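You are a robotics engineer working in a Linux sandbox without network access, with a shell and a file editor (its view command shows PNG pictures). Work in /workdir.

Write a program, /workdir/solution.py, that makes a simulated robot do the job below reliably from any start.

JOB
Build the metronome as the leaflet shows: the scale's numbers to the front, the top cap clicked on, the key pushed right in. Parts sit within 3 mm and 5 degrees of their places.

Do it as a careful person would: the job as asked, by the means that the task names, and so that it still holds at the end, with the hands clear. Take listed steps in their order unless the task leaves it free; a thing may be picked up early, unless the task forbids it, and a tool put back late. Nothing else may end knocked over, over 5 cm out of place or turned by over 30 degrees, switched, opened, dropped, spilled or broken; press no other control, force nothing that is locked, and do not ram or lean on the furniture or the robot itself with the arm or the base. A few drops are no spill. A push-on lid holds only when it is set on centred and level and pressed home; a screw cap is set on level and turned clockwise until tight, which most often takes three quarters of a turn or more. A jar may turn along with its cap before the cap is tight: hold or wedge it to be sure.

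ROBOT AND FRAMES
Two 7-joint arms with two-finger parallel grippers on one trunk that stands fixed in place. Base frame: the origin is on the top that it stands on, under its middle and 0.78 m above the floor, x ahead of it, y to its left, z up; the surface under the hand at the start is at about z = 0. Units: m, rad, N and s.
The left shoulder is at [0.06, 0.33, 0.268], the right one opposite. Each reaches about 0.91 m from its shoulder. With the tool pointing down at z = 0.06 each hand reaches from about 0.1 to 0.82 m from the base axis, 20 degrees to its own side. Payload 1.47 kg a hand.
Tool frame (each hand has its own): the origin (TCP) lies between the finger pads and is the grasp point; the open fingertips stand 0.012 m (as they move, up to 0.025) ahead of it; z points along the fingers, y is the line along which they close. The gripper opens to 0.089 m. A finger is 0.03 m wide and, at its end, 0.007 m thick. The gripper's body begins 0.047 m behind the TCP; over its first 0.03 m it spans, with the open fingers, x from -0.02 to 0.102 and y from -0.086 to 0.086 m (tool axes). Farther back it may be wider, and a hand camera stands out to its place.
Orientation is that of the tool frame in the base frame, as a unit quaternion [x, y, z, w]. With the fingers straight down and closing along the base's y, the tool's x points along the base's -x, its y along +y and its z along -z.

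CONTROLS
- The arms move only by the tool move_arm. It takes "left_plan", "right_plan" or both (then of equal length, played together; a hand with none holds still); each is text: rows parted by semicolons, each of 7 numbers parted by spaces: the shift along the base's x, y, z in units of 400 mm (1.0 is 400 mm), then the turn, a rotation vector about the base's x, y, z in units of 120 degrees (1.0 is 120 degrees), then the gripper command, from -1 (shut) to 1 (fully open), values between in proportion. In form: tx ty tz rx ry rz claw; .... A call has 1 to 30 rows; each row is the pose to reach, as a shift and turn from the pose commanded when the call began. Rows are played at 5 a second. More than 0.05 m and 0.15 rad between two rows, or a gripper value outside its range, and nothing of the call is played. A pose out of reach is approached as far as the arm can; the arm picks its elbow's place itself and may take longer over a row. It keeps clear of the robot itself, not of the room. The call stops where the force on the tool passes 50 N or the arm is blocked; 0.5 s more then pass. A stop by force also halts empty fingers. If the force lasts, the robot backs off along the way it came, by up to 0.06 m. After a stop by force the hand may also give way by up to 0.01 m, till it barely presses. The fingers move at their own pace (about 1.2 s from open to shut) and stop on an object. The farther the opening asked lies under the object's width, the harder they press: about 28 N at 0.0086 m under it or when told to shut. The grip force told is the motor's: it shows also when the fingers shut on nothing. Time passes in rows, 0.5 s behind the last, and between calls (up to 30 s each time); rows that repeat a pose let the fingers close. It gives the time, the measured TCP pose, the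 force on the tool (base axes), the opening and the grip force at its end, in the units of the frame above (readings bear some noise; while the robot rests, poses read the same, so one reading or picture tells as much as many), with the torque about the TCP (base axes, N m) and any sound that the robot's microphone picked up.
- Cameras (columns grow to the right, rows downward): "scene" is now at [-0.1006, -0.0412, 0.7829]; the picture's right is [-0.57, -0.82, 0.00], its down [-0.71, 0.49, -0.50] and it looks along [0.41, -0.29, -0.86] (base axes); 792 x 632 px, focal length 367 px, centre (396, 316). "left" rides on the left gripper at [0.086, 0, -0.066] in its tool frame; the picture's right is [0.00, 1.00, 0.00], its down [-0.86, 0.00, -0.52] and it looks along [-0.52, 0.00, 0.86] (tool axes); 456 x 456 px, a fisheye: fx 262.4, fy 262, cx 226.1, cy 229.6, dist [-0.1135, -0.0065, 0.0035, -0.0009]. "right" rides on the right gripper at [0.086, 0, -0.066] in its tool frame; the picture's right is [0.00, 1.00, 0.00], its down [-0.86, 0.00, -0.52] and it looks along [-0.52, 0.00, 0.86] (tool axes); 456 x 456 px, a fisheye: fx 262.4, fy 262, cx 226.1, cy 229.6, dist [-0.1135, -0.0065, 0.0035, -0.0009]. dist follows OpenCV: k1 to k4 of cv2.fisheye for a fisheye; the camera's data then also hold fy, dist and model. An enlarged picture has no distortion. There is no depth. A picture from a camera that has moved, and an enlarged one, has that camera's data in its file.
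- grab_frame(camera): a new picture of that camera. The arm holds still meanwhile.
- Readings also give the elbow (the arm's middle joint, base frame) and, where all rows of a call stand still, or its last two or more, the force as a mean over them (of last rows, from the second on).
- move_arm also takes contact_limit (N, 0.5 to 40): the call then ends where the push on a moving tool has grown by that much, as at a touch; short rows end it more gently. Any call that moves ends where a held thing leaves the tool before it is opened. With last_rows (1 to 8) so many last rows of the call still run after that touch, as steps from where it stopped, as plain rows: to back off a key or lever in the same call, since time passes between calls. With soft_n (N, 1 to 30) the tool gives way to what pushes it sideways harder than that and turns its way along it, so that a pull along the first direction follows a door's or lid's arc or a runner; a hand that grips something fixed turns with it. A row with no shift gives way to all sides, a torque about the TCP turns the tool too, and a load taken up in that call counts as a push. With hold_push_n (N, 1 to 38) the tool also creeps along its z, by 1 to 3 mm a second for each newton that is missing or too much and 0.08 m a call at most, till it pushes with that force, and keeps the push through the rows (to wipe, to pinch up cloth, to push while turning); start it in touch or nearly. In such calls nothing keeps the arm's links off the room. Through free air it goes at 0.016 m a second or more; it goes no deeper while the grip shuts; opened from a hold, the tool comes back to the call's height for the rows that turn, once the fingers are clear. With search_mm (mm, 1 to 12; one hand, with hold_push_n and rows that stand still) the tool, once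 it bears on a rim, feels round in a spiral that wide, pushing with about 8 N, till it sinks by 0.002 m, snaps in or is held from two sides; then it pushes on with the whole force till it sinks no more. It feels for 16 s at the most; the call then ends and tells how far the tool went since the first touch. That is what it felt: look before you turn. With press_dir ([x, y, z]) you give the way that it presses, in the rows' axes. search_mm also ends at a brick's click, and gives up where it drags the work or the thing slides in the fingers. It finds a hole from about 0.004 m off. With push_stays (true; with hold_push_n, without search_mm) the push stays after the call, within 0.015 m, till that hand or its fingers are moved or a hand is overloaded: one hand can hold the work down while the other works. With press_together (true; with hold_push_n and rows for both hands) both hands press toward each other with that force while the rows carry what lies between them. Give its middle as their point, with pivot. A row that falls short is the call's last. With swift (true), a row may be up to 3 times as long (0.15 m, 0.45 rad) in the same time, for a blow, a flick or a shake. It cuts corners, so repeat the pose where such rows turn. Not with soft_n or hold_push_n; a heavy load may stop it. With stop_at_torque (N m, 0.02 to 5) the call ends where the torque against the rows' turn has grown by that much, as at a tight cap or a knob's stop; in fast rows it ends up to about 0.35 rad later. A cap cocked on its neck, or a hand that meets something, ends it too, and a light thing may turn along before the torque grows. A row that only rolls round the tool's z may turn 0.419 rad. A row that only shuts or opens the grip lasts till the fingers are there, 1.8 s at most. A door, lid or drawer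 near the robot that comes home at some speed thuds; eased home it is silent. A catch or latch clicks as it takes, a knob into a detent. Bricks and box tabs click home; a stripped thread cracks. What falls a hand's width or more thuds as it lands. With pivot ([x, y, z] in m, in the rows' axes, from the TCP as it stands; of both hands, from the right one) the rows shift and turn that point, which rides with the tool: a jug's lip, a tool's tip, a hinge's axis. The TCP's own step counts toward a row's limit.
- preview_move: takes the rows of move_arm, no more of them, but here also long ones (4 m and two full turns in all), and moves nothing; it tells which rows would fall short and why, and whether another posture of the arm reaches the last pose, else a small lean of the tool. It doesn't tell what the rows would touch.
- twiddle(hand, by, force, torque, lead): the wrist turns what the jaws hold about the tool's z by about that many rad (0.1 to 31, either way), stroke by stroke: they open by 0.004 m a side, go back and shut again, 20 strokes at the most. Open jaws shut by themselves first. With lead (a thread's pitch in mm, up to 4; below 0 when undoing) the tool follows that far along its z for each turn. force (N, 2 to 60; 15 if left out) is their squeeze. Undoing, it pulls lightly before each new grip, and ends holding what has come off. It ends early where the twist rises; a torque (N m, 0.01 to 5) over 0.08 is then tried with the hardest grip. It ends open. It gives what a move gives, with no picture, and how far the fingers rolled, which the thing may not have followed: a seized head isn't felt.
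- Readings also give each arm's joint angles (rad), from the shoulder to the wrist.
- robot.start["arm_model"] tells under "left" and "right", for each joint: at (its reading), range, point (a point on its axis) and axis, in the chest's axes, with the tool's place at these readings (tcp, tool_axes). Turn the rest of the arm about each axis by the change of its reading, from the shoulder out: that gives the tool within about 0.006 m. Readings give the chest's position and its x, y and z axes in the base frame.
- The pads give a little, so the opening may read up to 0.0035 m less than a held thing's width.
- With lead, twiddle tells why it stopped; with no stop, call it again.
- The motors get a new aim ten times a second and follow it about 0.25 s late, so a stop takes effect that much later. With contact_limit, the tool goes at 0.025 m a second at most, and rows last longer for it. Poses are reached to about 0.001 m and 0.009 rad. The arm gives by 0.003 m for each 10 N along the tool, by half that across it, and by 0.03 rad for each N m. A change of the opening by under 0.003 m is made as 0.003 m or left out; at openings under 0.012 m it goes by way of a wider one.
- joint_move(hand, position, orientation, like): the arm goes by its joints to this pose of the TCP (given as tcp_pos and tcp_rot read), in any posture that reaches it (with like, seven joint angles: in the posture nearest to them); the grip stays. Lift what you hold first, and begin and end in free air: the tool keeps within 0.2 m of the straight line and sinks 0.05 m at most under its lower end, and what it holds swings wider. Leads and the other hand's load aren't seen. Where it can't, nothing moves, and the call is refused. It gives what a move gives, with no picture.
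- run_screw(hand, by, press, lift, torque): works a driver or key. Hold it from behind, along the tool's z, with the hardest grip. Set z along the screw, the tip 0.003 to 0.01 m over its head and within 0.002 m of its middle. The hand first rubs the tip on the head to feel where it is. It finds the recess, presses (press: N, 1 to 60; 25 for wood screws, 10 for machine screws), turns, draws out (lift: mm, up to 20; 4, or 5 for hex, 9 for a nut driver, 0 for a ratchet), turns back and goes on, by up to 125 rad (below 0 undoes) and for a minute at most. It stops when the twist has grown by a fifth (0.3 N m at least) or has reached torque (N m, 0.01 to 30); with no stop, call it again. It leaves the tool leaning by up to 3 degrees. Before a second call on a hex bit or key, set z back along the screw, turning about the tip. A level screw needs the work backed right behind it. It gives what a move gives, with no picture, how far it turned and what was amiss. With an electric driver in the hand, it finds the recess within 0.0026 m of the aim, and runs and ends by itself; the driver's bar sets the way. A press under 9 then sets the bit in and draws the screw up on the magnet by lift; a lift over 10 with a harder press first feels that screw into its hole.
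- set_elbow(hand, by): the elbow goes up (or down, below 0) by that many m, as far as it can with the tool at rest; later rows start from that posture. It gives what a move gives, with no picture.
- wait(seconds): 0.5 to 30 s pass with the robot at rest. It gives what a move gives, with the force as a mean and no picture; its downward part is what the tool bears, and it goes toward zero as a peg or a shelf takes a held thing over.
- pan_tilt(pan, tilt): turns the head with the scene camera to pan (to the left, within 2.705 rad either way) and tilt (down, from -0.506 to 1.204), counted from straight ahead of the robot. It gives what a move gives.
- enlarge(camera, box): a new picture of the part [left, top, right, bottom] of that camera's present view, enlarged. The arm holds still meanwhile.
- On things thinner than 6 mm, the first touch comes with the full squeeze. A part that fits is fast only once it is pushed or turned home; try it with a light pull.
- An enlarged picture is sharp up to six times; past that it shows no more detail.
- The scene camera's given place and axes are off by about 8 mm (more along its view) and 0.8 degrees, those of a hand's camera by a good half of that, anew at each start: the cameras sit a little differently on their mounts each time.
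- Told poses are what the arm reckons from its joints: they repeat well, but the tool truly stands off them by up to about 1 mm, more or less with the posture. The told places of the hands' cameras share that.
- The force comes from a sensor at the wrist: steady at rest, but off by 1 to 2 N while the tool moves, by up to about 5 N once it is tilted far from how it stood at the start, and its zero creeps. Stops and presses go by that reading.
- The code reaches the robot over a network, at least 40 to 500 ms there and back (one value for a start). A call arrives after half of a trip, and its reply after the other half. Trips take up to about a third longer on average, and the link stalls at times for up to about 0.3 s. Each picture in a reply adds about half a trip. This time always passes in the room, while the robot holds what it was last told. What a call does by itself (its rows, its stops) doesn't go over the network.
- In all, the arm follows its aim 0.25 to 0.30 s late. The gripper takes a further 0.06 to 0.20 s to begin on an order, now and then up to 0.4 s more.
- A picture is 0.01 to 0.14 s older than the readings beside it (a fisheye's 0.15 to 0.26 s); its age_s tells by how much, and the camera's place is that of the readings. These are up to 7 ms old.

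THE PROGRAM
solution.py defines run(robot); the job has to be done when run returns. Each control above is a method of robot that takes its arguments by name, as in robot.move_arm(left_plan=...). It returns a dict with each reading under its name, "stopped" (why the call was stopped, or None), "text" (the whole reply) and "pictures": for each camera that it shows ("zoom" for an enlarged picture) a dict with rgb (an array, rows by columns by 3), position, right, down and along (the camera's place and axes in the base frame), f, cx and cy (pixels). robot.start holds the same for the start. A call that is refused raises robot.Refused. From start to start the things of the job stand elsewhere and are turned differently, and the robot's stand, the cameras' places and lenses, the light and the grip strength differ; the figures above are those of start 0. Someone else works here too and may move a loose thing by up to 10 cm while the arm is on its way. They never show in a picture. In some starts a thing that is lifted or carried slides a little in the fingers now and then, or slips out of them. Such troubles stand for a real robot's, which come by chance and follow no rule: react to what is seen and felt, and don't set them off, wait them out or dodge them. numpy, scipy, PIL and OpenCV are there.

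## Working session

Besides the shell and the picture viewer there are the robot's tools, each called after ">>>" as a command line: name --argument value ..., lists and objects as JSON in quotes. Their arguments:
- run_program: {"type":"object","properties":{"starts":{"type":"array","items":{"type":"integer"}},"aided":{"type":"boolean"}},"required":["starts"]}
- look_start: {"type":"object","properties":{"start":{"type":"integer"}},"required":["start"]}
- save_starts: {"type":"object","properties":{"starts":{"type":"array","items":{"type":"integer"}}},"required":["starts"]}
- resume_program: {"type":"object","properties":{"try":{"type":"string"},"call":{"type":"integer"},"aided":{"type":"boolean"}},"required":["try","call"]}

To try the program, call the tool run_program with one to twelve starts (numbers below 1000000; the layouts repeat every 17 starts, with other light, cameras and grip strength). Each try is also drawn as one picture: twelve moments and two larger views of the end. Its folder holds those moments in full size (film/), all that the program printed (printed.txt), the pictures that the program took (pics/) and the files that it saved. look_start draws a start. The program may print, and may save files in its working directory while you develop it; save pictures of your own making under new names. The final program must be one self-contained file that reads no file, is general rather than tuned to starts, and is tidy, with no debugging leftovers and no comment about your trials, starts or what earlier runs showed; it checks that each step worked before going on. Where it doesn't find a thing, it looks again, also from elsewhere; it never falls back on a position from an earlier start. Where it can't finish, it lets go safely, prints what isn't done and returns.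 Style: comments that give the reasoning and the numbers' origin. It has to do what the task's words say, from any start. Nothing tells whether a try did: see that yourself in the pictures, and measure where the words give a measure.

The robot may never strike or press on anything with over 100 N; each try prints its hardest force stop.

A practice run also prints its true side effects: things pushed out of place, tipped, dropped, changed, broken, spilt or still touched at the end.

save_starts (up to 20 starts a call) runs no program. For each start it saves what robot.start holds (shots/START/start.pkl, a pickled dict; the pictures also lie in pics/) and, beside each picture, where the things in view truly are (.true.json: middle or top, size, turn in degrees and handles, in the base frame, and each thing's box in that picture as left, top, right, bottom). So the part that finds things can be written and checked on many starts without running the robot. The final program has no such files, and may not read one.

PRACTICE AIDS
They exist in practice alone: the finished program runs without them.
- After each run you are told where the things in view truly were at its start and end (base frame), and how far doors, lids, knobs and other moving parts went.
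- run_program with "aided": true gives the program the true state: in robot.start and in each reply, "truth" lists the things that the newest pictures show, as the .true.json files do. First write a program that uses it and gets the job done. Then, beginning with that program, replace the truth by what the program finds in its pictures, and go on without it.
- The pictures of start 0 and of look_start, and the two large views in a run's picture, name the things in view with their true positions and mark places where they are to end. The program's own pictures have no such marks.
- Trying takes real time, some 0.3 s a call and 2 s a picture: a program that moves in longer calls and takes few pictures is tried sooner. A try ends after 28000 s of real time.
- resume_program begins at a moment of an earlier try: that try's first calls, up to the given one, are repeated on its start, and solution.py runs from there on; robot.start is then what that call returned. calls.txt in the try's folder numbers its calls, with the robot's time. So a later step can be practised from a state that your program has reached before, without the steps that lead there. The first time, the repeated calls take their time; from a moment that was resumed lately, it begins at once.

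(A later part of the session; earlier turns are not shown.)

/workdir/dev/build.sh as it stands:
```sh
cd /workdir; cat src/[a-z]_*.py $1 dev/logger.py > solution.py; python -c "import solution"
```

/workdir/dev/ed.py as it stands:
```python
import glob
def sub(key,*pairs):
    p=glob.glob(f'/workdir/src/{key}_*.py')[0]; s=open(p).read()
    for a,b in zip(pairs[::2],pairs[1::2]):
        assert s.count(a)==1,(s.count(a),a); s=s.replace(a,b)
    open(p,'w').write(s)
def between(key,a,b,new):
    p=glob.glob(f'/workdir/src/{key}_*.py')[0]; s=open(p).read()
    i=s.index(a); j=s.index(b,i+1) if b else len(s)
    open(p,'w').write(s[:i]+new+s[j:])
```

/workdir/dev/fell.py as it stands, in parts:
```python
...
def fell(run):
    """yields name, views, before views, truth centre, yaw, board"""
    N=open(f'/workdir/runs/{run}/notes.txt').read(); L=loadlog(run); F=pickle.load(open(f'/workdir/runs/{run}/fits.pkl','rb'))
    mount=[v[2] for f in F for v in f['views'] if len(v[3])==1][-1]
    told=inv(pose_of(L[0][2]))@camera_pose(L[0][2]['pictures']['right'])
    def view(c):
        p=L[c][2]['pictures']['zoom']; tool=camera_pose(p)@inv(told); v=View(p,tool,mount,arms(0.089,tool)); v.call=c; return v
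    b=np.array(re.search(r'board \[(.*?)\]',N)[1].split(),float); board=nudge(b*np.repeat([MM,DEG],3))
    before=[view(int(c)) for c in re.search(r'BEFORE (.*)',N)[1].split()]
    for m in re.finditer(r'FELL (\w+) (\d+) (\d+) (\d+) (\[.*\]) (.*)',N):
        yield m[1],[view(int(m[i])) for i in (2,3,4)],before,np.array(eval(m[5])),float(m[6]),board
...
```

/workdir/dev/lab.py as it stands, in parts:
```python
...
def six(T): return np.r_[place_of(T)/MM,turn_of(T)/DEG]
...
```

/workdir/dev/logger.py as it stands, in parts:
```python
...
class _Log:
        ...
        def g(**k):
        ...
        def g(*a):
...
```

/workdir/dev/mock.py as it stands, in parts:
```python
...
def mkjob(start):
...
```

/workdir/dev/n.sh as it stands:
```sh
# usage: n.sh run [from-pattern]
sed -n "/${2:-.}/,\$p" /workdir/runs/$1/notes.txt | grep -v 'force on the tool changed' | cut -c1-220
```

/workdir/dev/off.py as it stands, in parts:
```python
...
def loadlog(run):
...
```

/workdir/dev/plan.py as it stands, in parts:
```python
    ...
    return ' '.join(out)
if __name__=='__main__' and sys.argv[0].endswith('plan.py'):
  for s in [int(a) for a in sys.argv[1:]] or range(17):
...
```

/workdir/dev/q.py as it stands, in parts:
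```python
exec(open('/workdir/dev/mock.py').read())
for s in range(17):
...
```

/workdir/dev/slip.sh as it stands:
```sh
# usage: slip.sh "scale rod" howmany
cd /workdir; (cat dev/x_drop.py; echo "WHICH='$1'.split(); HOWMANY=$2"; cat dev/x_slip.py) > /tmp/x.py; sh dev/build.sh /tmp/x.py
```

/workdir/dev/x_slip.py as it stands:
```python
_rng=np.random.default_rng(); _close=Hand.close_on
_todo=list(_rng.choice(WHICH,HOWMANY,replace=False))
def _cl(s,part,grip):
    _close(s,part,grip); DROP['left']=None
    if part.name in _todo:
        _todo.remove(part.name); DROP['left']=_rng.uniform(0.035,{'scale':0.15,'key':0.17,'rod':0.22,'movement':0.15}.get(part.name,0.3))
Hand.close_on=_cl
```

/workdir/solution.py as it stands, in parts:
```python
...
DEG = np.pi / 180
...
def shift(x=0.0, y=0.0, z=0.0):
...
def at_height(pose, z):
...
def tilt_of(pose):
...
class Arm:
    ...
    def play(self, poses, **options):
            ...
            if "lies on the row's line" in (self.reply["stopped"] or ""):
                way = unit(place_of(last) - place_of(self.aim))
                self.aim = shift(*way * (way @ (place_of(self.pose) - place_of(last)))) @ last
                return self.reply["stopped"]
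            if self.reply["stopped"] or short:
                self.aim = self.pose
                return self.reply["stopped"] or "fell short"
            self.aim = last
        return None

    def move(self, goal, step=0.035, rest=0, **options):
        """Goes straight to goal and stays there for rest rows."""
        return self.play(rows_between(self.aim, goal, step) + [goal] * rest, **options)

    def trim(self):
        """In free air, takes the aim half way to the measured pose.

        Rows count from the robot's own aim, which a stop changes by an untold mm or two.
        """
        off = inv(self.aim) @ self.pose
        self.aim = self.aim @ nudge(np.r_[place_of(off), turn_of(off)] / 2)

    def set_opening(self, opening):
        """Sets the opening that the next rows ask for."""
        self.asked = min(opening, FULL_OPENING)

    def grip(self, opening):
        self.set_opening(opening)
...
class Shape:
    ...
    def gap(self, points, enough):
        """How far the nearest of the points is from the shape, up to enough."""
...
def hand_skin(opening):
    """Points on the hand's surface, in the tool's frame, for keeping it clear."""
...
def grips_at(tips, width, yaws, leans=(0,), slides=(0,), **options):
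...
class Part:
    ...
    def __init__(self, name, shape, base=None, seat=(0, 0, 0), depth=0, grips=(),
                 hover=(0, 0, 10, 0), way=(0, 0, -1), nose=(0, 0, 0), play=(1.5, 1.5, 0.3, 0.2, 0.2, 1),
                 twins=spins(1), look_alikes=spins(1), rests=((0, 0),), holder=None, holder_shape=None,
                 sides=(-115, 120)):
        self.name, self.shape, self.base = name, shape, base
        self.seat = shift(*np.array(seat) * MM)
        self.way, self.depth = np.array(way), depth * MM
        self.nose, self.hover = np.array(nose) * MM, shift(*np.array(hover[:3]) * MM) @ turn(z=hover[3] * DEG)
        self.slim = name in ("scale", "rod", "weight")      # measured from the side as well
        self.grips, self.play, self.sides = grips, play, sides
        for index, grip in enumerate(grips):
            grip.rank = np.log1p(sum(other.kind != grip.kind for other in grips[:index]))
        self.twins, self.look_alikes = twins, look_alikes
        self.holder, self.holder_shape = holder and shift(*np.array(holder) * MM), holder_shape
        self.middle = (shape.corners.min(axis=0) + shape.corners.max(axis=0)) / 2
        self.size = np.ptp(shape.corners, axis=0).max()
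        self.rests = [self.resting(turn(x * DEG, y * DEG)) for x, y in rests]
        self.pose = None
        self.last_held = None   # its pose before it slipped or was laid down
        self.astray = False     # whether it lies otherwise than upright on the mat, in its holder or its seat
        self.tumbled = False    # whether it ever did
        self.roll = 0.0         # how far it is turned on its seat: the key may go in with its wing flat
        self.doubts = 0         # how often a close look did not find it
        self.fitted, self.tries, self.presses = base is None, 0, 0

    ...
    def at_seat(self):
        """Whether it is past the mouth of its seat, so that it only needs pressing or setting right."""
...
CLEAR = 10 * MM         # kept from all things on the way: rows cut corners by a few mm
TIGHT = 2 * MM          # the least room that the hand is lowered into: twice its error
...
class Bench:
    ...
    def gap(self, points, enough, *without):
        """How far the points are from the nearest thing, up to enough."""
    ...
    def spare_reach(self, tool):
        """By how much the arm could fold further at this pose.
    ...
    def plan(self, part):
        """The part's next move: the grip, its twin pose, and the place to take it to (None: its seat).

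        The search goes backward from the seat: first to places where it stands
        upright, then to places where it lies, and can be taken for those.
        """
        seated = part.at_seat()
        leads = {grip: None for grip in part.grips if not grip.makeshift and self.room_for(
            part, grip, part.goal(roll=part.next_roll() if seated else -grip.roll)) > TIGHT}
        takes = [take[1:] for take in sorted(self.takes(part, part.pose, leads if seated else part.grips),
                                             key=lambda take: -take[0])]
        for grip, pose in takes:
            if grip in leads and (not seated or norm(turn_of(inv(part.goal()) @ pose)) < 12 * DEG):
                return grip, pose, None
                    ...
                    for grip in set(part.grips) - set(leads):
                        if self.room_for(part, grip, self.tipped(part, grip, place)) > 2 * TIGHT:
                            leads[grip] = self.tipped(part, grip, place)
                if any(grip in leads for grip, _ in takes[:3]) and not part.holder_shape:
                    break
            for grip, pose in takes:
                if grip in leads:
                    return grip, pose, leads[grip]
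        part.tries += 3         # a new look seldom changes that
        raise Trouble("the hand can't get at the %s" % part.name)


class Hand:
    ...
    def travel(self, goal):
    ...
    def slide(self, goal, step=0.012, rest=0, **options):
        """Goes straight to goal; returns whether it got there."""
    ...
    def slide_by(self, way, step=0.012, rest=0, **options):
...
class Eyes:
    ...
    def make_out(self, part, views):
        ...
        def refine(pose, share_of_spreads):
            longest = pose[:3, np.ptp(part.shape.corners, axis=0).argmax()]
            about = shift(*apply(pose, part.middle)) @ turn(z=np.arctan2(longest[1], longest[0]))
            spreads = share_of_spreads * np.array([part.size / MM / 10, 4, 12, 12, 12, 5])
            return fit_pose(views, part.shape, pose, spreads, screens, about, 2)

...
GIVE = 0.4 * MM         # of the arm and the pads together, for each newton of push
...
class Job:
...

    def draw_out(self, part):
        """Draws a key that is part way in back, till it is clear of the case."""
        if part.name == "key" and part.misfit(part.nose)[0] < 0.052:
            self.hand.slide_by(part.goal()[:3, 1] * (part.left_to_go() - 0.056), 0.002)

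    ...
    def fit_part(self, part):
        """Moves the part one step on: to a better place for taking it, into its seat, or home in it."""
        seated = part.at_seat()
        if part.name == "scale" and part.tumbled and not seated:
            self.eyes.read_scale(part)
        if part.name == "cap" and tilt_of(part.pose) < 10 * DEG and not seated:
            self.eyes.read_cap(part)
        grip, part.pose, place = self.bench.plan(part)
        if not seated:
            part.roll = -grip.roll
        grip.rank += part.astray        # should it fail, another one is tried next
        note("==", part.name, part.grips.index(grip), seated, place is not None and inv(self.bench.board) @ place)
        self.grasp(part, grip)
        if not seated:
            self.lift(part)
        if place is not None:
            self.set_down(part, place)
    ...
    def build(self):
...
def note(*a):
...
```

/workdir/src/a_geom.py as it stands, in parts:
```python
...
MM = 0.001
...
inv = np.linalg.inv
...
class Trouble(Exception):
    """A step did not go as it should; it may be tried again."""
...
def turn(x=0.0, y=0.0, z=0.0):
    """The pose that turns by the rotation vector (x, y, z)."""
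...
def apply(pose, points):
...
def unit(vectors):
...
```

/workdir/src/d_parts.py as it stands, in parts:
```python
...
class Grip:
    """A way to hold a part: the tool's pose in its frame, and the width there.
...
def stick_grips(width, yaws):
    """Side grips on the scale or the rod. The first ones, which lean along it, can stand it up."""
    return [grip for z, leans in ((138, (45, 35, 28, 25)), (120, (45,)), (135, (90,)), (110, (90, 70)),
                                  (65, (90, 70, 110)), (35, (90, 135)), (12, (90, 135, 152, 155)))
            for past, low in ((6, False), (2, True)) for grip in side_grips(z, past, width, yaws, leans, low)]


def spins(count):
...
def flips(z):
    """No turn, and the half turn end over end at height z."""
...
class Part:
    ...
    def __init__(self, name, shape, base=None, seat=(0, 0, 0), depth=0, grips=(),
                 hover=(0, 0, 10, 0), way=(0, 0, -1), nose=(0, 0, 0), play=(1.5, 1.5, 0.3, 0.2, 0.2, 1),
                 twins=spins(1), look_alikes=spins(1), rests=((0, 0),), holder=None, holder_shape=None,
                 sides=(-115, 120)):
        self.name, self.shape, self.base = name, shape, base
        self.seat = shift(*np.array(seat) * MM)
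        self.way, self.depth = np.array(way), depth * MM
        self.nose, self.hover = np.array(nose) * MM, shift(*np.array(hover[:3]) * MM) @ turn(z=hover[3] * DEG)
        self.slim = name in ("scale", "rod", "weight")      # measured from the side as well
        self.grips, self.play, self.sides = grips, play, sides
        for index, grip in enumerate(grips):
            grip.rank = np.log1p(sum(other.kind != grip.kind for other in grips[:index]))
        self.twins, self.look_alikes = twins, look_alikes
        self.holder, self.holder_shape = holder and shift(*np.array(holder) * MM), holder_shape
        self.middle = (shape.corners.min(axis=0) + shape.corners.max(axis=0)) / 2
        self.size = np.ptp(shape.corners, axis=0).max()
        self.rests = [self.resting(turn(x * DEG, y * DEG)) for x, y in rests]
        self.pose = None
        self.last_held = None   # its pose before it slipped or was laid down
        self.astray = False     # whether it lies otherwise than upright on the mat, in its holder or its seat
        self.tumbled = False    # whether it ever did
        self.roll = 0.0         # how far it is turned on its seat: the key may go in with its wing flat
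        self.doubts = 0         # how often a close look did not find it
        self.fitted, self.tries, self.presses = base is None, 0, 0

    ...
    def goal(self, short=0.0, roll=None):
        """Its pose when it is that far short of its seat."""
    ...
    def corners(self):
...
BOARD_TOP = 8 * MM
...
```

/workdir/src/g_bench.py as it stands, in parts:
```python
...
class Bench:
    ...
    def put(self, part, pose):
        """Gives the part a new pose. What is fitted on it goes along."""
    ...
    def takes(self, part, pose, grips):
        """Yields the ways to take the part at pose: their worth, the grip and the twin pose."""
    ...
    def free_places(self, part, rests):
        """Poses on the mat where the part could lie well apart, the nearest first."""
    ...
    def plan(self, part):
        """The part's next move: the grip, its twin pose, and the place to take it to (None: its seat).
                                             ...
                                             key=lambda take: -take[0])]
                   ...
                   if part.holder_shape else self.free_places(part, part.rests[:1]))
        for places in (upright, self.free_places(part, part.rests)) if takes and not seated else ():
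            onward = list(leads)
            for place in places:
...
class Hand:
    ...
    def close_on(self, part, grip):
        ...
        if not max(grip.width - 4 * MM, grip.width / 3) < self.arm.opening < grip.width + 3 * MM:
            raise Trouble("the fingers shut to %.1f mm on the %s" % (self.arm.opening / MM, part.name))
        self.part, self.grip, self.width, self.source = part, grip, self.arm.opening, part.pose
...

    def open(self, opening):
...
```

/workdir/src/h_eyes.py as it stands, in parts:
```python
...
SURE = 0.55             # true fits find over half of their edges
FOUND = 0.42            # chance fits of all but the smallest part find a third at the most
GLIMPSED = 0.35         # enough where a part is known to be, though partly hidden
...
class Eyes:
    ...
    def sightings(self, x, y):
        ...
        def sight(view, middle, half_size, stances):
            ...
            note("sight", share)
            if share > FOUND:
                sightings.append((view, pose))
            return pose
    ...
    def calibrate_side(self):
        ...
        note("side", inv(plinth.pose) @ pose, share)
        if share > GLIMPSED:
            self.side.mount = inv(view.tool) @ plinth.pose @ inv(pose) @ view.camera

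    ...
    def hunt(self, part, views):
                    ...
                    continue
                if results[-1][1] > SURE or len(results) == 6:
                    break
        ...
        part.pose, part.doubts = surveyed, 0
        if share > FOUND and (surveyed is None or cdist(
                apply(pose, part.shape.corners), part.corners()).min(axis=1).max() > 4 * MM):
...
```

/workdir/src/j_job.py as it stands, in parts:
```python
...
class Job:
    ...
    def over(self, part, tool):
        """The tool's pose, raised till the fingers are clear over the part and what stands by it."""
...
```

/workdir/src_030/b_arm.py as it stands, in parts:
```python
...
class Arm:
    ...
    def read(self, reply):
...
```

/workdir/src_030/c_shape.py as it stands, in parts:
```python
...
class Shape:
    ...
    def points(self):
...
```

```bash
cd /workdir && for s in 10 12; do echo "--- $s"; sh dev/n.sh 035_start$s DROP | grep -v -E ' (find|likely|print|proud|check|off|aim|base|see) ' | cut -c1-130 | head -16; done; grep -h ' rim ' runs/035*/notes.txt; cat > /tmp/v.py <<'E'
exec(open('/workdir/dev/lab.py').read())
import re
rows=[]
for s in (10,12):
    r=f'035_start{s}'; L=loadlog(r); c=[int(l.split()[0]) for l in open(f'/workdir/runs/{r}/notes.txt') if ' hunt ' in l][0]
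    P=[L[k][2]['pictures']['zoom']['rgb'] for k in range(c+1) if L[k][0]=='enlarge'][-4:]
    rows.append(np.hstack([cv2.resize(p,(310,310),interpolation=cv2.INTER_AREA) for p in P]))
cv2.imwrite('/tmp/m.png',(np.sqrt(np.vstack(rows)/255)*255)[...,::-1])
E
python /tmp/v.py
```

```text
--- 10
62 DROP [283.6 -242.8 210.7 -149.6 -99.3 1.1]
64 stop the held thing left the tool
64 TROUBLE the scale slipped out of the fingers
87 == scale 1 True False
91 TROUBLE the fingers shut to 0.0 mm on the scale
115 == scale 1 True False
119 TROUBLE the fingers shut to 0.0 mm on the scale
152 hunt scale [285.6 -275.5 10.0] [311.8 -307.7 26.0] 89.76 0.70
161 TROUBLE the hand can't get at the scale
194 hunt scale [285.6 -275.4 10.0] [311.8 -307.9 26.1] 90.11 0.71
203 TROUBLE the hand can't get at the scale
236 hunt scale [285.8 -276.4 10.0] [311.9 -307.9 26.7] 90.19 0.71
245 TROUBLE the hand can't get at the scale
--- 12
64 DROP [283.3 -243.0 211.5 -149.2 -99.3 1.1]
66 stop the held thing left the tool
66 TROUBLE the scale slipped out of the fingers
98 hunt scale [353.1 -390.4 16.9] [345.9 -418.8 15.8] 87.11 0.55
107 TROUBLE the hand can't get at the scale
140 hunt scale [353.8 -317.5 9.9] [346.5 -339.3 14.4] 89.93 0.59
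149 TROUBLE the hand can't get at the scale
182 hunt scale [332.4 -163.6 10.1] [332.3 -162.6 10.9] 90.31 0.70
191 TROUBLE the hand can't get at the scale
211 rim 4
432 rim 11
345 rim 12
382 rim -8[ WARN:0@1.544] global loadsave.cpp:1063 imwrite_ Unsupported depth image for selected encoder is fallbacked to CV_8U.
```

View /tmp/m.png

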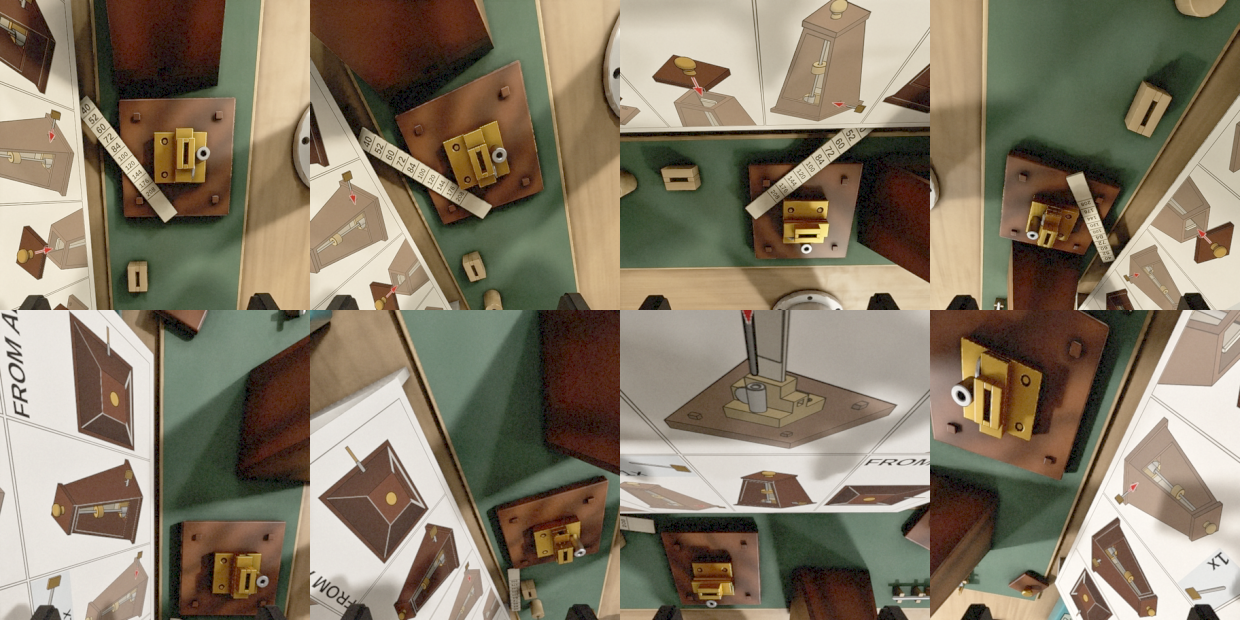

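```bash
cd /workdir && cat > dev/replan.py <<'E'
exec(open('/workdir/dev/mock.py').read())
def state(run,name):
    s=int(run.split('start')[1])%17
    j=mkjob(s); b=j.bench; p=b[name]
    for q in b.kit[1:b.kit.index(p)]: q.fitted=True; q.pose=q.goal()
    F=pickle.load(open(f'/workdir/runs/{run}/fits.pkl','rb'))
    p.pose=[f for f in F if f['shape']==name][-1]['out'][0]
    return j,b,p
if __name__=='__main__':
  for run in sys.argv[2:]:
    j,b,p=state(run,sys.argv[1]); P=p.pose
    for P2 in [P@f@s for f in flips(75) for s in spins(2)]:
        if P2[2,0]>0: continue
        p.pose=P2; print(run,apply(inv(b.board)@P2,[(0,0,0),(0,0,.15)]).ravel()/MM)
        print([(round(float(w),1),int(g.kind[0][2]),g.kind[1],g.low) for w,g,_ in sorted(b.takes(p,P2,p.grips),key=lambda t:-t[0])][:8])
        try: g,_,pl=b.plan(p); print('  ->',g.kind,six(inv(b.board)@pl))
        except Trouble as e: print(e)
E
python dev/replan.py scale 035_start10 035_start12 033_start6
```

```text
035_start10 [  7.11  61.47  18.93  98.68 -57.33  18.42]
[(-1.4, 12, 135, True), (-1.7, 12, -135, True), (-1.8, 12, 152, True), (-2.0, 12, 155, True), (-2.9, 65, 110, True), (-3.5, 65, -110, True)]
the hand can't get at the scale
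035_start10 [ 98.68 -57.33  18.42   7.11  61.47  18.93]
[(0.5, 138, -45, True), (0.1, 138, -35, True), (0.0, 138, 45, True), (-0.3, 138, -28, True), (-0.5, 138, -25, True)]
  -> ((np.float64(2.0), np.float64(-2.4492935982947064e-16), 138), -28, np.int64(15)) [ 47.  134.5   0.    0.    0.    0. ]
035_start12 [ 62.46  73.19   3.3   84.22 221.6    2.49]
[]
the hand can't get at the scale
035_start12 [ 84.22 221.6    2.49  62.46  73.19   3.3 ]
[]
the hand can't get at the scale
033_start6 [ 68.13 145.64   0.53  87.01 294.45   1.21]
[]
the hand can't get at the scale
033_start6 [ 87.01 294.45   1.21  68.13 145.64   0.53]
[]
the hand can't get at the scale
```

```bash
cd /workdir && for n in scale rod key plinth; do echo $n $(cat runs/03[345]*/notes.txt | grep "likely $n" | awk '{print $NF}' | sort -n | awk '$1>0.28' | uniq -c | awk '{printf "%s:%s ",$2,$1}'); done; for n in movement weight cap case; do echo $n $(cat runs/0[23]*/notes.txt | grep "likely $n" | awk '{print $NF}' | sort -n | awk '$1>0.28' | uniq -c | awk '{printf "%s:%s ",$2,$1}'); done;  grep "likely scale" runs/035_start10/notes.txt | head -12; cat runs/03[35]*/notes.txt | grep hunt | awk '{print $2,$NF}' | sort | uniq -c | awk '{printf "%s %s; ",$2,$3}'
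```

```text
scale 0.29:4 0.30:4 0.31:3 0.32:2 0.33:2 0.34:8 0.35:1 0.36:6 0.37:3 0.38:2 0.39:2 0.40:1 0.41:2 0.42:1 0.43:1 0.45:1 0.59:1 0.61:1 0.62:1 0.63:2 0.64:1 0.65:4 0.67:3 0.68:1 0.69:2 0.71:1 0.72:3 0.74:1 0.75:1
rod 0.33:1 0.34:1 0.35:1 0.43:1 0.46:2 0.48:1 0.49:6 0.50:3 0.51:3 0.52:4 0.53:1 0.54:2 0.55:5 0.56:3 0.57:2 0.58:3 0.59:3 0.60:3 0.61:1 0.62:2 0.64:1
key 0.48:1 0.51:2 0.54:6 0.55:5 0.56:1 0.57:2 0.58:3 0.59:1 0.60:6 0.61:8 0.62:5 0.63:3 0.64:5 0.65:1 0.66:3
plinth 0.35:2 0.38:1 0.39:2 0.40:1 0.42:1 0.43:2 0.44:2 0.46:2 0.47:2 0.48:4 0.49:4 0.50:4 0.51:2 0.53:2 0.55:2 0.56:1 0.57:2 0.58:1
movement
weight
cap
case 0.32:1
24 likely scale [46.8 134.9 -0.0 -0.0 1.7 -1.3] 0.67
72 likely scale [45.4 134.5 -0.0 1.7 -8.9 -0.0] 0.29
76 likely scale [-4.3 1.9 43.8 -3.2 -1.0 -0.0] 0.41
77 likely scale [47.1 134.5 -0.0 -0.2 0.4 -0.1] 0.20
82 likely scale [-3.9 -1.0 43.8 3.3 0.7 -0.3] 0.23
87 likely scale [-4.4 -0.3 43.8 0.2 -2.1 -0.0] 0.43
100 likely scale [46.8 134.4 -0.0 -0.3 0.3 0.1] 0.19
104 likely scale [-4.1 1.0 43.8 -3.6 -1.3 -0.2] 0.34
105 likely scale [47.2 134.3 0.0 0.4 0.4 -0.0] 0.22
110 likely scale [-4.0 -0.4 43.9 0.3 0.2 -0.5] 0.19
115 likely scale [-4.1 -0.2 43.8 0.1 -2.1 -1.4] 0.45
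128 likely scale [44.9 134.6 -0.0 1.6 -8.6 0.2] 0.28
hunt 0.24; hunt 0.37; hunt 0.44; hunt 0.45; hunt 0.46; hunt 0.48; hunt 0.51; hunt 0.53; hunt 0.55; hunt 0.56; hunt 0.57; hunt 0.58; hunt 0.59; hunt 0.61; hunt 0.62; hunt 0.66; hunt 0.68; hunt 0.69; hunt 0.70; hunt 0.71; hunt 0.72; hunt 0.73; hunt 0.74; hunt 0.75; hunt 0.76; 
```

```bash
cd /workdir && cat > /tmp/e.py <<'E'
exec(open('/workdir/dev/ed.py').read())
sub('d','''        self.grips, self.play, self.sides =''','''        # The scale's long straight edges find more of their like by chance than those of other parts.
        self.chance = 0.1 if name == "scale" else 0.0
        self.grips, self.play, self.sides =''',
'''(110, (90, 70)),
                                  (65, (90, 70, 110)), (35, (90, 135)), (12, (90, 135, 152, 155)))''',
'''(110, (90, 70)),
                                  (65, (90, 70, 110)), (35, (90, 110, 135)), (12, (90, 110, 135, 152)))''')
sub('h','''                if share > FOUND:
                    return pose, 1.0''','''                if share > FOUND + part.chance:
                    return pose, 1.0''',
'results[-1][1] > SURE or','results[-1][1] > SURE + part.chance or',
'if share > FOUND and (surveyed','if share > FOUND + part.chance and (surveyed',
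'''            if share > GLIMPSED:
                self.bench.put(thing''','''            if share > GLIMPSED + thing.chance:
                self.bench.put(thing''')
sub('g','''            raise Trouble("the fingers shut to''','''            part.doubts += 2
            raise Trouble("the fingers shut to''',
'''        for places in (upright, self.free_places(part, part.rests)) if takes and not seated else ():
''','''        rests = [rest @ spin for rest in part.rests for spin in spins(2 if part.name == "scale" else 1)]
        lying = [self.free_places(part, rests) for _ in range(2)]
        for places in [upright, *lying] if takes and not seated else ():
''')
sub('d','# how often a close look did not find it','# grow when a close look or the fingers do not find it')
E
python /tmp/e.py; time python dev/replan.py scale 035_start10
```

```text
035_start10 [  7.11  61.47  18.93  98.68 -57.33  18.42]
[(-1.4, 12, 135, True), (-1.8, 12, -135, True), (-1.9, 12, 152, True), (-2.9, 65, 110, True), (-3.5, 65, -110, True)]
  -> ((np.float64(2.0), np.float64(0.0), 12), 135, np.int64(15)) [ -2.5  115.05   1.9  -90.73  52.38  90.73]
035_start10 [ 98.68 -57.33  18.42   7.11  61.47  18.93]
[(0.5, 138, -45, True), (0.1, 138, -35, True), (0.0, 138, 45, True), (-0.3, 138, -28, True), (-0.5, 138, -25, True)]
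  -> ((np.float64(2.0), np.float64(-2.4492935982947064e-16), 138), -28, np.int64(15)) [ 47.  134.5   0.    0.    0.    0. ]
real	0m24.787s
user	0m25.528s
sys	0m0.084s
```

```bash
cd /workdir && cat dev/x_tip.py; sed -n 64,70p runs/035_start12/calls.txt | cut -c1-150; sh dev/n.sh 035_start12 | head -12
```

```text
def run(robot):
    import pickle
    robot.start=dict(robot.start); robot.start['arm_model']=pickle.load(open('/workdir/shots/0/start.pkl','rb'))['arm_model']
    a=Arm(robot,'right'); a.asked=0; left=Arm(robot,'left'); left.asked=0
    T={}
    def show(tag):
        T.update({t['name']:t for t in a.reply.get('truth',[])}); P=np.array(T['metronome plinth']['centre'])
        print(tag,'t%.0f'%a.reply['t'],a.force,a.reply['right_wrist_torque'],'p%d'%(T['metronome plinth']['yaw']+90),' '.join('%s(%d,%d y%d t%s)'%(n.split()[1][:3],*np.round((T[n]['centre']-P)[:2]*1000-s),T[n]['yaw']+90,T[n].get('tilt')) for n,s in (('clockwork movement',(-2,0)),('pendulum rod',(-20,0)),('sliding weight',(-20,0)),('tempo scale',(-4,0)),('winding key',(-4,-43)))))
    a.move(a.aim,rest=1); show('start')
    left.move(shift(y=0.003)@left.aim,0.0005)
    P=shift(*T['metronome plinth']['centre'][:2],0.008)@turn(z=(T['metronome plinth']['yaw']+90)*DEG)
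    def about(p,r): return P@shift(*p)@r@inv(P@shift(*p))
    h=a.aim
    for d in (0.5,1,1.5,2):
        a.play([about((0,0.025,0.016),turn(x=-(d-e)*DEG))@h for e in (.33,.17,0)]); show('tip%.1f'%d)
    for _ in range(5): a.move(a.aim,rest=8); show('hold')
    for d in (1.5,1,.5,0,-.3):
        a.play([about((0,0.025,0.016),turn(x=-(d+e)*DEG))@h for e in (.33,.17,0)]); show('tip%.1f'%d)
    h=a.aim
    for d in (1,2,3,4,5,6):
        a.play([about((0.014,0,0.016),turn(z=(d-e)*DEG))@h for e in (.66,.33,0)]); show('yaw%.1f'%d)
    a.grip(0.022); show('open')
    for _ in range(3): robot.wait(seconds=20); a.move(a.aim); show('wait')
64 151.0 s move_arm
65 152.2 s move_arm
66 153.9 s move_arm
67 155.6 s move_arm
68 157.5 s move_arm
69 163.3 s move_arm
70 163.4 s enlarge
5 sight 0.60
8 sight 0.63
10 sight 0.62
12 sight 0.64
14 sight 0.60
16 sight 0.73
16 board [258.9 -309.2 8.1 0.0 0.0 -0.1] miss 0.61
17 watch [0.8 -1.1 -0.4 2.3 0.2 1.5 -2.5] [-80.9 515.8 452.9]
18 side [0.8 -0.1 -2.7 0.1 -0.1 -0.0] 0.56
20 find case [-59.0 -160.9 -0.1 -0.1 -0.0 -2.6] 0.65
20 likely key [-49.4 -290.3 14.0 -0.0 1.9 -0.6] 0.63
20 find key [-49.4 -290.3 14.0 -0.0 1.9 -0.6] 1.00
```

```bash
cd /workdir && cat > /tmp/e.py <<'E'
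exec(open('/workdir/dev/ed.py').read())
sub('g','''        part.tries += 3         # a new look seldom changes that
''','''        return None

    def plan_drag(self, part):
        """How the shut fingertips can draw a low part to where it has more room: the tool's pose, and the shift."""
        half = part.length * max(0.5 - 0.01 / part.size, 0)
        drags = [(spot, spin[:3, 0] * far) for spin in spins(8) for far in (0.03, 0.06)
                 for spot in apply(part.pose, part.middle + np.linspace(-half, half, 5))
                 if spot[2] < 0.035 and abs(apply(inv(self.board), spot + spin[:3, 0] * far)[0]) < 0.06
                 and not (part.at_seat() or part.size > 0.1 and tilt_of(part.pose) < 45 * DEG)]
        drags.sort(key=lambda drag: -self.gap(sum(drag) + ((0, 0, 0), (0, 0, 0.06)), 0.06, part))
        for spot, way in drags[:40]:
            for lean in (0, -25, 25, -45, 45):
                for grip in grips_at(spot / MM, 0, (0, 90, -90, 45, -45, 135, 180), (lean,), (15 * np.sign(lean),)):
                    if all(self.spare_reach(tool) > 8 * MM and self.gap(apply(tool, hand_skin(0)), CLEAR, part) > TIGHT
                           for tool in (shift(*share * way + (0, 0, rise)) @ grip.pose
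                                        for rise in (2 * MM, 0.04) for share in np.linspace(0, 1, 7))):
                        return grip.pose, way
        part.tries += 3         # a new look seldom changes that
''','''        upright, then to places where it lies, and can be taken for those.
''','''        upright, then to places where it lies, and can be taken for those. It
        returns None if the fingers can't get round the part.
''')
sub('d','''        self.size = np.ptp(shape.corners, axis=0).max()
''','''        self.size = np.ptp(shape.corners, axis=0).max()
        self.length = self.size * np.eye(3)[np.ptp(shape.corners, axis=0).argmax()]     # as a vector
''')
sub('h','''            longest = pose[:3, np.ptp(part.shape.corners, axis=0).argmax()]
''','''            longest = pose[:3, :3] @ part.length
''')
sub('j','''        grip, part.pose, place = self.bench.plan(part)
''','''        move = self.bench.plan(part)
        if not move:
            self.drag(part)
            return
        grip, part.pose, place = move
''','''    def draw_out(self, part):''','''    def drag(self, part):
        """Draws a part out of a corner with the shut fingertips, pressing on its top with about 3 N."""
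        hand, (tool, way) = self.hand, self.bench.plan_drag(part)
        self.arm.set_opening(0)
        hand.travel(shift(z=0.04) @ tool)
        if not hand.slide(tool, MM, contact_limit=2):
            hand.slide(at_height(self.arm.aim, self.arm.pose[2, 3] - 3 * GIVE))
            note("drag", inv(self.bench.board) @ self.arm.pose, way / MM, self.arm.force)
            hand.slide_by(way, 0.003, contact_limit=5)
            note("dragged", inv(self.bench.board) @ self.arm.pose, self.arm.force)
        hand.slide_by((0, 0, 0.03), 0.006)
        part.pose, part.last_held = None, part.pose

    def draw_out(self, part):''')
E
python /tmp/e.py; cat > dev/x_replay.py <<'E'

class _Replay:
    def __init__(s,r):
        s._r=r; s.Refused=r.Refused; s.L=_pk.load(open('/workdir/runs/%s/log.pkl'%RUN,'rb')); s.i=0; s.start=s._o(); s.skip={}; d=None
        for l in open('/workdir/runs/%s/notes.txt'%RUN):
            if ' DROP ' in l: d=int(l.split()[0])
            elif d and ' stop ' in l: s.skip[d]=int(l.split()[0]); d=None
    def _o(s):
        o=dict(s.L[s.i][2]); o['pictures']={c:{**p,'rgb':_cv.imdecode(p['rgb'],1)} for c,p in o['pictures'].items()}; return o
    def __getattr__(s,n):
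        def g(**k):
            if s.i>=UPTO: return getattr(s._r,n)(**k)
            s.i+=1; assert s.L[s.i][0]==n,(s.i,n)
            if s.i in s.skip: s.i=s.skip[s.i]; return dict(s._o(),stopped='the held thing left the tool')
            return s._o()
        return g
_run1=run
def run(robot): _run1(_Replay(robot))
E
cat > dev/replay.sh <<'E'
# usage: replay.sh run upto
cd /workdir; sh dev/build.sh; (echo "RUN='$1'; UPTO=$2"; cat dev/x_replay.py) >> solution.py
E
cat > /tmp/t.py <<'E'
__name__='x'
exec(open('/workdir/dev/replan.py').read())
for run in('035_start12','033_start6'):
    j,b,p=state(run,'scale'); t=time.time(); tool,way=b.plan_drag(p); print(six(inv(b.board)@tool),tool[:3,2],way/MM,time.time()-t)
    j.arm.asked=0; j.hand.travel(shift(z=0.04)@tool)
E
python /tmp/t.py; sh dev/replay.sh 035_start12 89; sed -n 88,91p runs/035_start12/calls.txt
```

```text
[ 63.92  83.18  27.51   0.   180.     0.  ] [ 0.  0. -1.] [-30.   0.   0.] 0.39368438720703125
[ 89.08 284.43  29.49   0.   155.     0.  ] [ 0.42  0.   -0.91] [-42.43  42.43   0.  ] 0.11932992935180664
88 201.1 s enlarge
89 201.3 s enlarge
90 201.9 s enlarge
91 235.5 s move_armTraceback (most recent call last):
  File "/tmp/t.py", line 5, in <module>
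    j.arm.asked=0; j.hand.travel(shift(z=0.04)@tool)
                   ~~~~~~~~~~~~~^^^^^^^^^^^^^^^^^^^^
  File "/workdir/src/g_bench.py", line 261, in travel
    if not self.play(self.route(goal) + [goal]):
                     ~~~~~~~~~~^^^^^^
  File "/workdir/src/g_bench.py", line 245, in route
    raise Trouble("there is no clear way for the hand")
x.Trouble: there is no clear way for the hand
```

```bash
cd /workdir && cat > /tmp/e.py <<'E'
exec(open('/workdir/dev/ed.py').read())
sub('g','for rise in (2 * MM, 0.04) for share','for rise in (2 * MM, 0.04, 0.15) for share')
E
python /tmp/e.py; python /tmp/t.py; sh dev/replay.sh 035_start12 66
```

```text
[ 63.92  83.18  27.51   0.   180.     0.  ] [ 0.  0. -1.] [-30.   0.   0.] 0.4248042106628418Traceback (most recent call last):
  File "/tmp/t.py", line 4, in <module>
    j,b,p=state(run,'scale'); t=time.time(); tool,way=b.plan_drag(p); print(six(inv(b.board)@tool),tool[:3,2],way/MM,time.time()-t)
                                                      ~~~~~~~~~~~^^^
  File "/workdir/src/g_bench.py", line 176, in plan_drag
    raise Trouble("the hand can't get at the %s" % part.name)
x.Trouble: the hand can't get at the scale
```

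>>> resume_program --try "035_start12" --call 66 --aided true

```text
start 12: the program ran to its end; ended at 1893 s after 541 calls; force stops 0; side effects: none; picture: runs/036_start12/film.png
truly, at the start (base frame, m): clockwork movement middle [0.2, -0.106, 0.028], turned 147.0 degrees; tempo scale middle [0.309, -0.175, 0.083], turned -90.0 degrees; pendulum rod middle [0.302, -0.103, 0.086], turned -90.0 degrees; sliding weight middle [0.196, -0.03, 0.016], turned 44.0 degrees; pyramid case middle [0.2, -0.471, 0.1], turned -93.0 degrees; winding key middle [0.211, -0.601, 0.022], turned -90.0 degrees; top cap middle [0.321, -0.59, 0.022], turned 154.0 degrees; mug middle [0.588, -0.119, 0.588], turned -95.0 degrees; bench lamp middle [0.501, 0.01, 0.228], turned -90.0 degrees; silver bangle middle [0.28, -0.82, 0.006], turned 0.0 degrees; leaflet middle [0.45, -0.31, 0.154], turned -90.0 degrees
truly, at the end (base frame, m): clockwork movement middle [0.257, -0.31, 0.044], turned -90.0 degrees; tempo scale middle [0.333, -0.165, 0.01], turned -12.0 degrees; pendulum rod middle [0.302, -0.103, 0.086], turned -90.0 degrees; sliding weight middle [0.196, -0.03, 0.016], turned 44.0 degrees; pyramid case middle [0.2, -0.471, 0.1], turned -93.0 degrees; winding key middle [0.211, -0.601, 0.022], turned -90.0 degrees; top cap middle [0.321, -0.59, 0.022], turned 154.0 degrees; metronome plinth middle [0.259, -0.31, 0.023], turned -90.0 degrees; project board middle [0.259, -0.31, 0.019], turned -90.0 degrees; leaflet middle [0.45, -0.31, 0.154], turned -90.0 degrees; battery charger middle [0.452, -0.42, 0.016], turned -90.0 degrees; bench lamp switch middle [0.573, -0.037, 0.022], slid to -0.0 (shut 0.0, open 0.002); bench lamp middle [0.501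, 0.01, 0.228], turned -90.0 degrees; battery tester middle [0.592, 0.047, 0.563], turned 5.0 degrees; cell phone middle [0.594, 0.024, 0.545], turned -77.0 degrees; charging pad plug middle [0.688, -0.18, 0.15], turned -90.0 degrees
truly, parts that move: ultrasonic cleaner start button slides from 0 (shut) to 3 (open) mm: -0 at the start, -0 to -0 on the way, -0 at the end; ultrasonic cleaner lid turns from 0 (shut) to 100 (open) degrees: -0 at the start, -0 to -0 on the way, -0 at the end; bench lamp switch slides from 0 (shut) to 2 (open) mm: -0 at the start, -0 to -0 on the way, -0 at the end
Trying again: the scale slipped out of the fingers.
Stopped: the scale does not stay in its place. Not fitted: scale, rod, weight, case, cap, key.
```

```bash
cd /workdir; sh dev/n.sh 036_start12 TROUBLE | grep -v -E ' (find|likely|print|proud|check|off|aim|base|see) ' | cut -c1-150 | head -30
```

```text
64 TROUBLE the scale slipped out of the fingers
96 hunt scale [295.2 -294.7 9.9] [345.8 -302.7 -1.9] 89.34 0.52
105 hunt scale [331.3 -164.2 10.1] [332.1 -163.0 10.7] 89.99 0.73
118 drag [64.1 82.5 27.6 0.1 179.8 -0.6] [-30.0 0.0 0.0] [-0.4 0.0 2.9]
119 dragged [33.5 82.3 26.0 0.1 179.8 -0.6] [0.5 0.3 -0.2]
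151 hunt scale [330.8 -163.9 10.1] [330.6 -162.6 10.9] 90.19 0.71
164 drag [63.1 82.1 27.6 -0.4 180.0 0.1] [-30.0 0.0 0.0] [-0.7 -0.1 2.5]
165 dragged [32.6 82.0 26.1 -0.4 180.0 0.1] [0.4 0.4 -0.4]
197 hunt scale [299.6 -294.9 16.9] [347.4 -272.1 4.1] 81.71 0.47
206 hunt scale [330.3 -162.9 10.1] [330.4 -162.7 10.9] 89.93 0.72
219 drag [62.6 82.6 27.5 -0.1 180.0 0.3] [-30.0 0.0 0.0] [-0.6 -0.1 2.5]
220 dragged [31.8 82.3 26.2 -0.3 180.0 0.3] [0.5 0.3 -0.3]
252 hunt scale [330.5 -163.3 10.0] [330.9 -162.7 11.0] 90.31 0.71
296 hunt scale [330.6 -164.7 10.1] [330.9 -162.9 10.6] 89.98 0.70
309 drag [61.9 82.5 27.5 -0.1 180.0 0.1] [-30.0 0.0 0.0] [-0.7 -0.2 2.8]
310 dragged [32.0 81.7 26.3 -0.1 180.0 -0.0] [0.2 0.1 0.0]
342 hunt scale [331.7 -164.5 10.1] [331.0 -163.2 11.1] 89.78 0.68
386 hunt scale [347.6 -300.5 16.9] [345.7 -334.7 17.3] 89.54 0.56
395 hunt scale [332.0 -164.6 10.1] [331.2 -163.3 10.8] 89.97 0.72
408 drag [61.5 82.3 27.8 -0.5 -179.9 0.2] [-30.0 0.0 0.0] [-0.9 0.1 2.4]
409 dragged [31.2 82.2 25.8 0.4 -179.9 0.2] [0.0 0.4 -0.6]
441 hunt scale [300.0 -293.5 16.9] [343.5 -289.5 10.4] 90.62 0.52
450 hunt scale [331.2 -164.1 10.1] [331.4 -163.4 10.9] 89.83 0.71
463 drag [61.4 81.7 27.6 -0.1 -179.7 0.2] [-30.0 0.0 0.0] [-0.8 -0.4 1.8]
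464 dragged [51.1 81.6 27.8 0.1 -179.6 0.2] [-2.8 0.0 4.7]
496 hunt scale [331.4 -165.7 10.1] [331.3 -163.3 10.8] 90.07 0.71
509 drag [61.3 81.8 27.6 -0.3 -179.9 0.4] [-30.0 0.0 0.0] [-1.4 -0.5 2.4]
510 dragged [31.1 81.4 26.6 -0.3 -179.9 0.6] [-0.5 -0.1 -0.3]
542 hunt scale [332.8 -165.7 10.1] [331.4 -163.7 10.8] 90.02 0.71
555 drag [60.8 81.8 27.6 0.1 179.9 0.1] [-30.0 0.0 0.0] [-1.5 -0.5 2.6]
```

```bash
cd /workdir && cat > /tmp/e.py <<'E'
exec(open('/workdir/dev/ed.py').read())
between('g','    def plan_drag(self','        part.tries += 3','''    def plan_rake(self, part):
        """How the shut fingertips can push a low part to where it has more room: their pose, and the shift."""
        skin, floor = hand_skin(0), max(part.corners()[:, 2].min(), BOARD_TOP) + MM
        half = part.length * max(0.5 - 0.01 / part.size, 0)
        pushes = [(spot, spin[:3, 0] * far) for spin in spins(8) for far in (0.03, 0.06)
                  for spot in apply(part.pose, part.middle + np.linspace(-half, half, 5))
                  if abs(apply(inv(self.board), spot + spin[:3, 0] * far)[0]) < 0.06
                  and part.corners()[:, 2].max() < 0.07 and not part.at_seat()]
        pushes.sort(key=lambda push: -self.gap(sum(push) + ((0, 0, 0), (0, 0, 0.06)), 0.06, part))

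        def free(tool, *without):
            return all(self.spare_reach(pose) > 8 * MM and self.gap(apply(pose, skin), CLEAR, *without) > TIGHT
                       for pose in (shift(z=rise) @ tool for rise in (1.2 * MM, 0.02, 0.04, 0.15)))

        for spot, way in pushes[:40]:
            for lean in (0, -25, 25):
                for back in np.outer((0.013, 0.02, 0.03, 0.045), unit(way)):
                    tips = np.r_[(spot - back)[:2], floor] / MM
                    for grip in grips_at(tips, 0, (0, 90, -90, 45, -45, 135, 180), (lean,), (15 * np.sign(lean),)):
                        if free(grip.pose) and all(free(shift(*step) @ grip.pose, part)
                                                   for step in np.linspace(back + way, 0, 8)):
                            return grip.pose, back + way
''')
between('j','    def drag(self','    def draw_out','''    def rake(self, part):
        """Pushes a part out of a corner with the shut fingertips."""
        hand, (tool, way) = self.hand, self.bench.plan_rake(part)
        self.arm.set_opening(0)
        hand.travel(self.over(part, tool))
        if not hand.slide(tool, MM, contact_limit=2):
            hand.slide(at_height(self.arm.aim, self.arm.pose[2, 3] + 0.5 * MM))
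        note("rake", inv(self.bench.board) @ self.arm.pose, inv(tool) @ self.arm.pose, way / MM, self.arm.force)
        hand.slide_by(way, 0.003, contact_limit=3)
        note("raked", inv(self.bench.board) @ self.arm.pose, self.arm.force)
        hand.slide_by(-4 * MM * unit(way))
        hand.slide(self.over(part, self.arm.aim), 0.006)
        part.pose, part.last_held = None, part.pose

''')
sub('j','self.drag(part)','self.rake(part)')
E
python /tmp/e.py; sed -i 's/plan_drag/plan_rake/' /tmp/t.py; python /tmp/t.py 2>&1 | tail -4; sh dev/replay.sh 035_start12 66
```

```text
                                                      ~~~~~~~~~~~^^^
  File "/workdir/src/g_bench.py", line 183, in plan_rake
    raise Trouble("the hand can't get at the %s" % part.name)
x.Trouble: the hand can't get at the scale
```

```bash
cd /workdir && python /tmp/t.py 2>/dev/null; cat > /tmp/t2.py <<'E'
__name__='x'
exec(open('/workdir/dev/replan.py').read())
j,b,p=state('035_start12','scale')
for x in (76,78,80,84):
  for yaw,lean in ((0,25),(180,-25),(180,-15),(180,0),(90,0),(180,-8)):
    g=Grip(apply(b.board,(x*MM,0.083,MM))/MM,0,yaw,lean,15*np.sign(lean))
    print(x,yaw,lean,[(int(b.spare_reach(shift(z=r)@g.pose)/MM),round(b.gap(apply(shift(z=r)@g.pose,hand_skin(0)),CLEAR)/MM),round(b.gap(apply(shift(z=r)@g.pose,hand_skin(0)),CLEAR,p)/MM)) for r in(0.0012,.04,.15)])
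E
python /tmp/t2.py | head -24
```

```text
76 0 25 [(1, -13, -13), (-2, -7, -7), (40, 10, 10)]
76 180 -25 [(1, -13, -13), (-2, -7, -7), (40, 10, 10)]
76 180 -15 [(34, -15, -15), (36, -12, -12), (84, 10, 10)]
76 180 0 [(84, -4, -4), (89, -1, -1), (137, 10, 10)]
76 90 0 [(84, -22, -22), (89, 1, 1), (137, 10, 10)]
76 180 -8 [(62, -15, -15), (67, -14, -14), (114, 10, 10)]
78 0 25 [(3, -15, -15), (0, -9, -9), (41, 10, 10)]
78 180 -25 [(3, -15, -15), (0, -9, -9), (41, 10, 10)]
78 180 -15 [(36, -17, -17), (38, -13, -13), (85, 10, 10)]
78 180 0 [(85, -5, -5), (91, -3, -3), (138, 10, 10)]
78 90 0 [(85, -23, -23), (91, 0, 0), (138, 10, 10)]
78 180 -8 [(64, -17, -17), (69, -16, -16), (116, 10, 10)]
80 0 25 [(4, -17, -17), (1, -10, -10), (43, 10, 10)]
80 180 -25 [(4, -17, -17), (1, -10, -10), (43, 10, 10)]
80 180 -15 [(38, -18, -18), (40, -15, -15), (86, 10, 10)]
80 180 0 [(87, -7, -7), (93, -5, -5), (140, 10, 10)]
80 90 0 [(87, -25, -25), (93, -2, -2), (140, 10, 10)]
80 180 -8 [(66, -19, -19), (70, -18, -18), (117, 10, 10)]
84 0 25 [(8, -21, -21), (4, -14, -14), (45, 10, 10)]
84 180 -25 [(8, -21, -21), (4, -14, -14), (45, 10, 10)]
84 180 -15 [(41, -21, -21), (43, -18, -18), (89, 10, 10)]
84 180 0 [(91, -10, -10), (97, -9, -9), (143, 10, 10)]
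84 90 0 [(91, -28, -28), (97, -5, -5), (143, 10, 10)]
84 180 -8 [(70, -22, -22), (74, -21, -21), (120, 10, 10)]
```

```bash
cd /workdir && cat > /tmp/t3.py <<'E'
exec(open('/workdir/dev/mock.py').read())
rng=np.random.default_rng(int(sys.argv[1]))
for name in sys.argv[2:]:
  n=0
  for k in range(30):
    j=mkjob(int(rng.integers(17))); b=j.bench; p=b[name]
    for q in b.kit[1:b.kit.index(p)]: q.fitted=True; q.pose=q.goal()
    while 1:
        rest=p.rests[0] if name in('scale','rod','key') else p.rests[1+k%(len(p.rests)-1)]
        pose=b.board@shift(rng.uniform(-.07,.07),rng.uniform(.07,.25)*(-1 if name in('cap','key') else 1))@turn(z=rng.uniform(0,7))@rest
        if b.gap(apply(pose,p.shape.points()),0.01,p)>0: break
    p.pose=pose; t=time.time()
    if any(b.takes(p,pose,p.grips)): n+=1; continue
    try: tool,way=b.plan_rake(p); j.arm.asked=0; j.hand.travel(j.over(p,tool)); o=way/MM
    except Trouble as e: o=e
    print(name,(apply(inv(b.board)@pose,p.middle)[:2]/MM).round(),o,'%.0fs'%(time.time()-t),flush=True)
  print(name,n,'of 30 can be taken',flush=True)
E
(timeout 500 python /tmp/t3.py 1 scale key rod > /tmp/o1 2>&1 & timeout 500 python /tmp/t3.py 2 weight cap > /tmp/o2 2>&1; wait); cat /tmp/o1 /tmp/o2
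```

```text
scale [-14. 240.] [53.03 53.03  0.  ] 3s
scale [ -1. 164.] [50.  0.  0.] 1s
scale [-48. 150.] [-74.25  74.25   0.  ] 1s
scale 27 of 30 can be taken
key [  67. -106.] the hand can't get at the key 8s
key [ 52. -79.] the hand can't get at the key 10s
key [  5. -98.] [-35.36 -35.36   0.  ] 1s
key [ 10. -94.] [60.  0.  0.] 5s
key [ -67. -100.] [ 30.41 -30.41   0.  ] 1s
key 25 of 30 can be taken
rod [ 62. 244.] [ 0. 90.  0.] 5s
rod [ 67. 136.] the hand can't get at the rod 10s
rod 28 of 30 can be taken
weight [ 14. 201.] [  0. 105.   0.] 8s
weight [-15. 104.] [-42.43  42.43   0.  ] 1s
weight [ 20. 143.] [ -0. -90.   0.] 11s
weight [ 16. 219.] [ 0. 75.  0.] 17s
weight [47. 88.] the hand can't get at the weight 10s
weight [ 35. 173.] [-90.   0.   0.] 1s
weight [ 60. 211.] the hand can't get at the weight 13s
weight [-41. 149.] [ 0. 60.  0.] 1s
weight [ 24. 233.] [-80.   0.   0.] 3s
weight 21 of 30 can be taken
cap [ -20. -104.] [60.  0.  0.] 4s
cap [  33. -118.] [-60.   0.   0.] 5s
cap [  -9. -112.] [60.  0.  0.] 4s
cap 27 of 30 can be taken
```

```bash
cd /workdir && cp -r src src_036; sh dev/slip.sh "cap weight movement" 3
```

```text
(no output)
```

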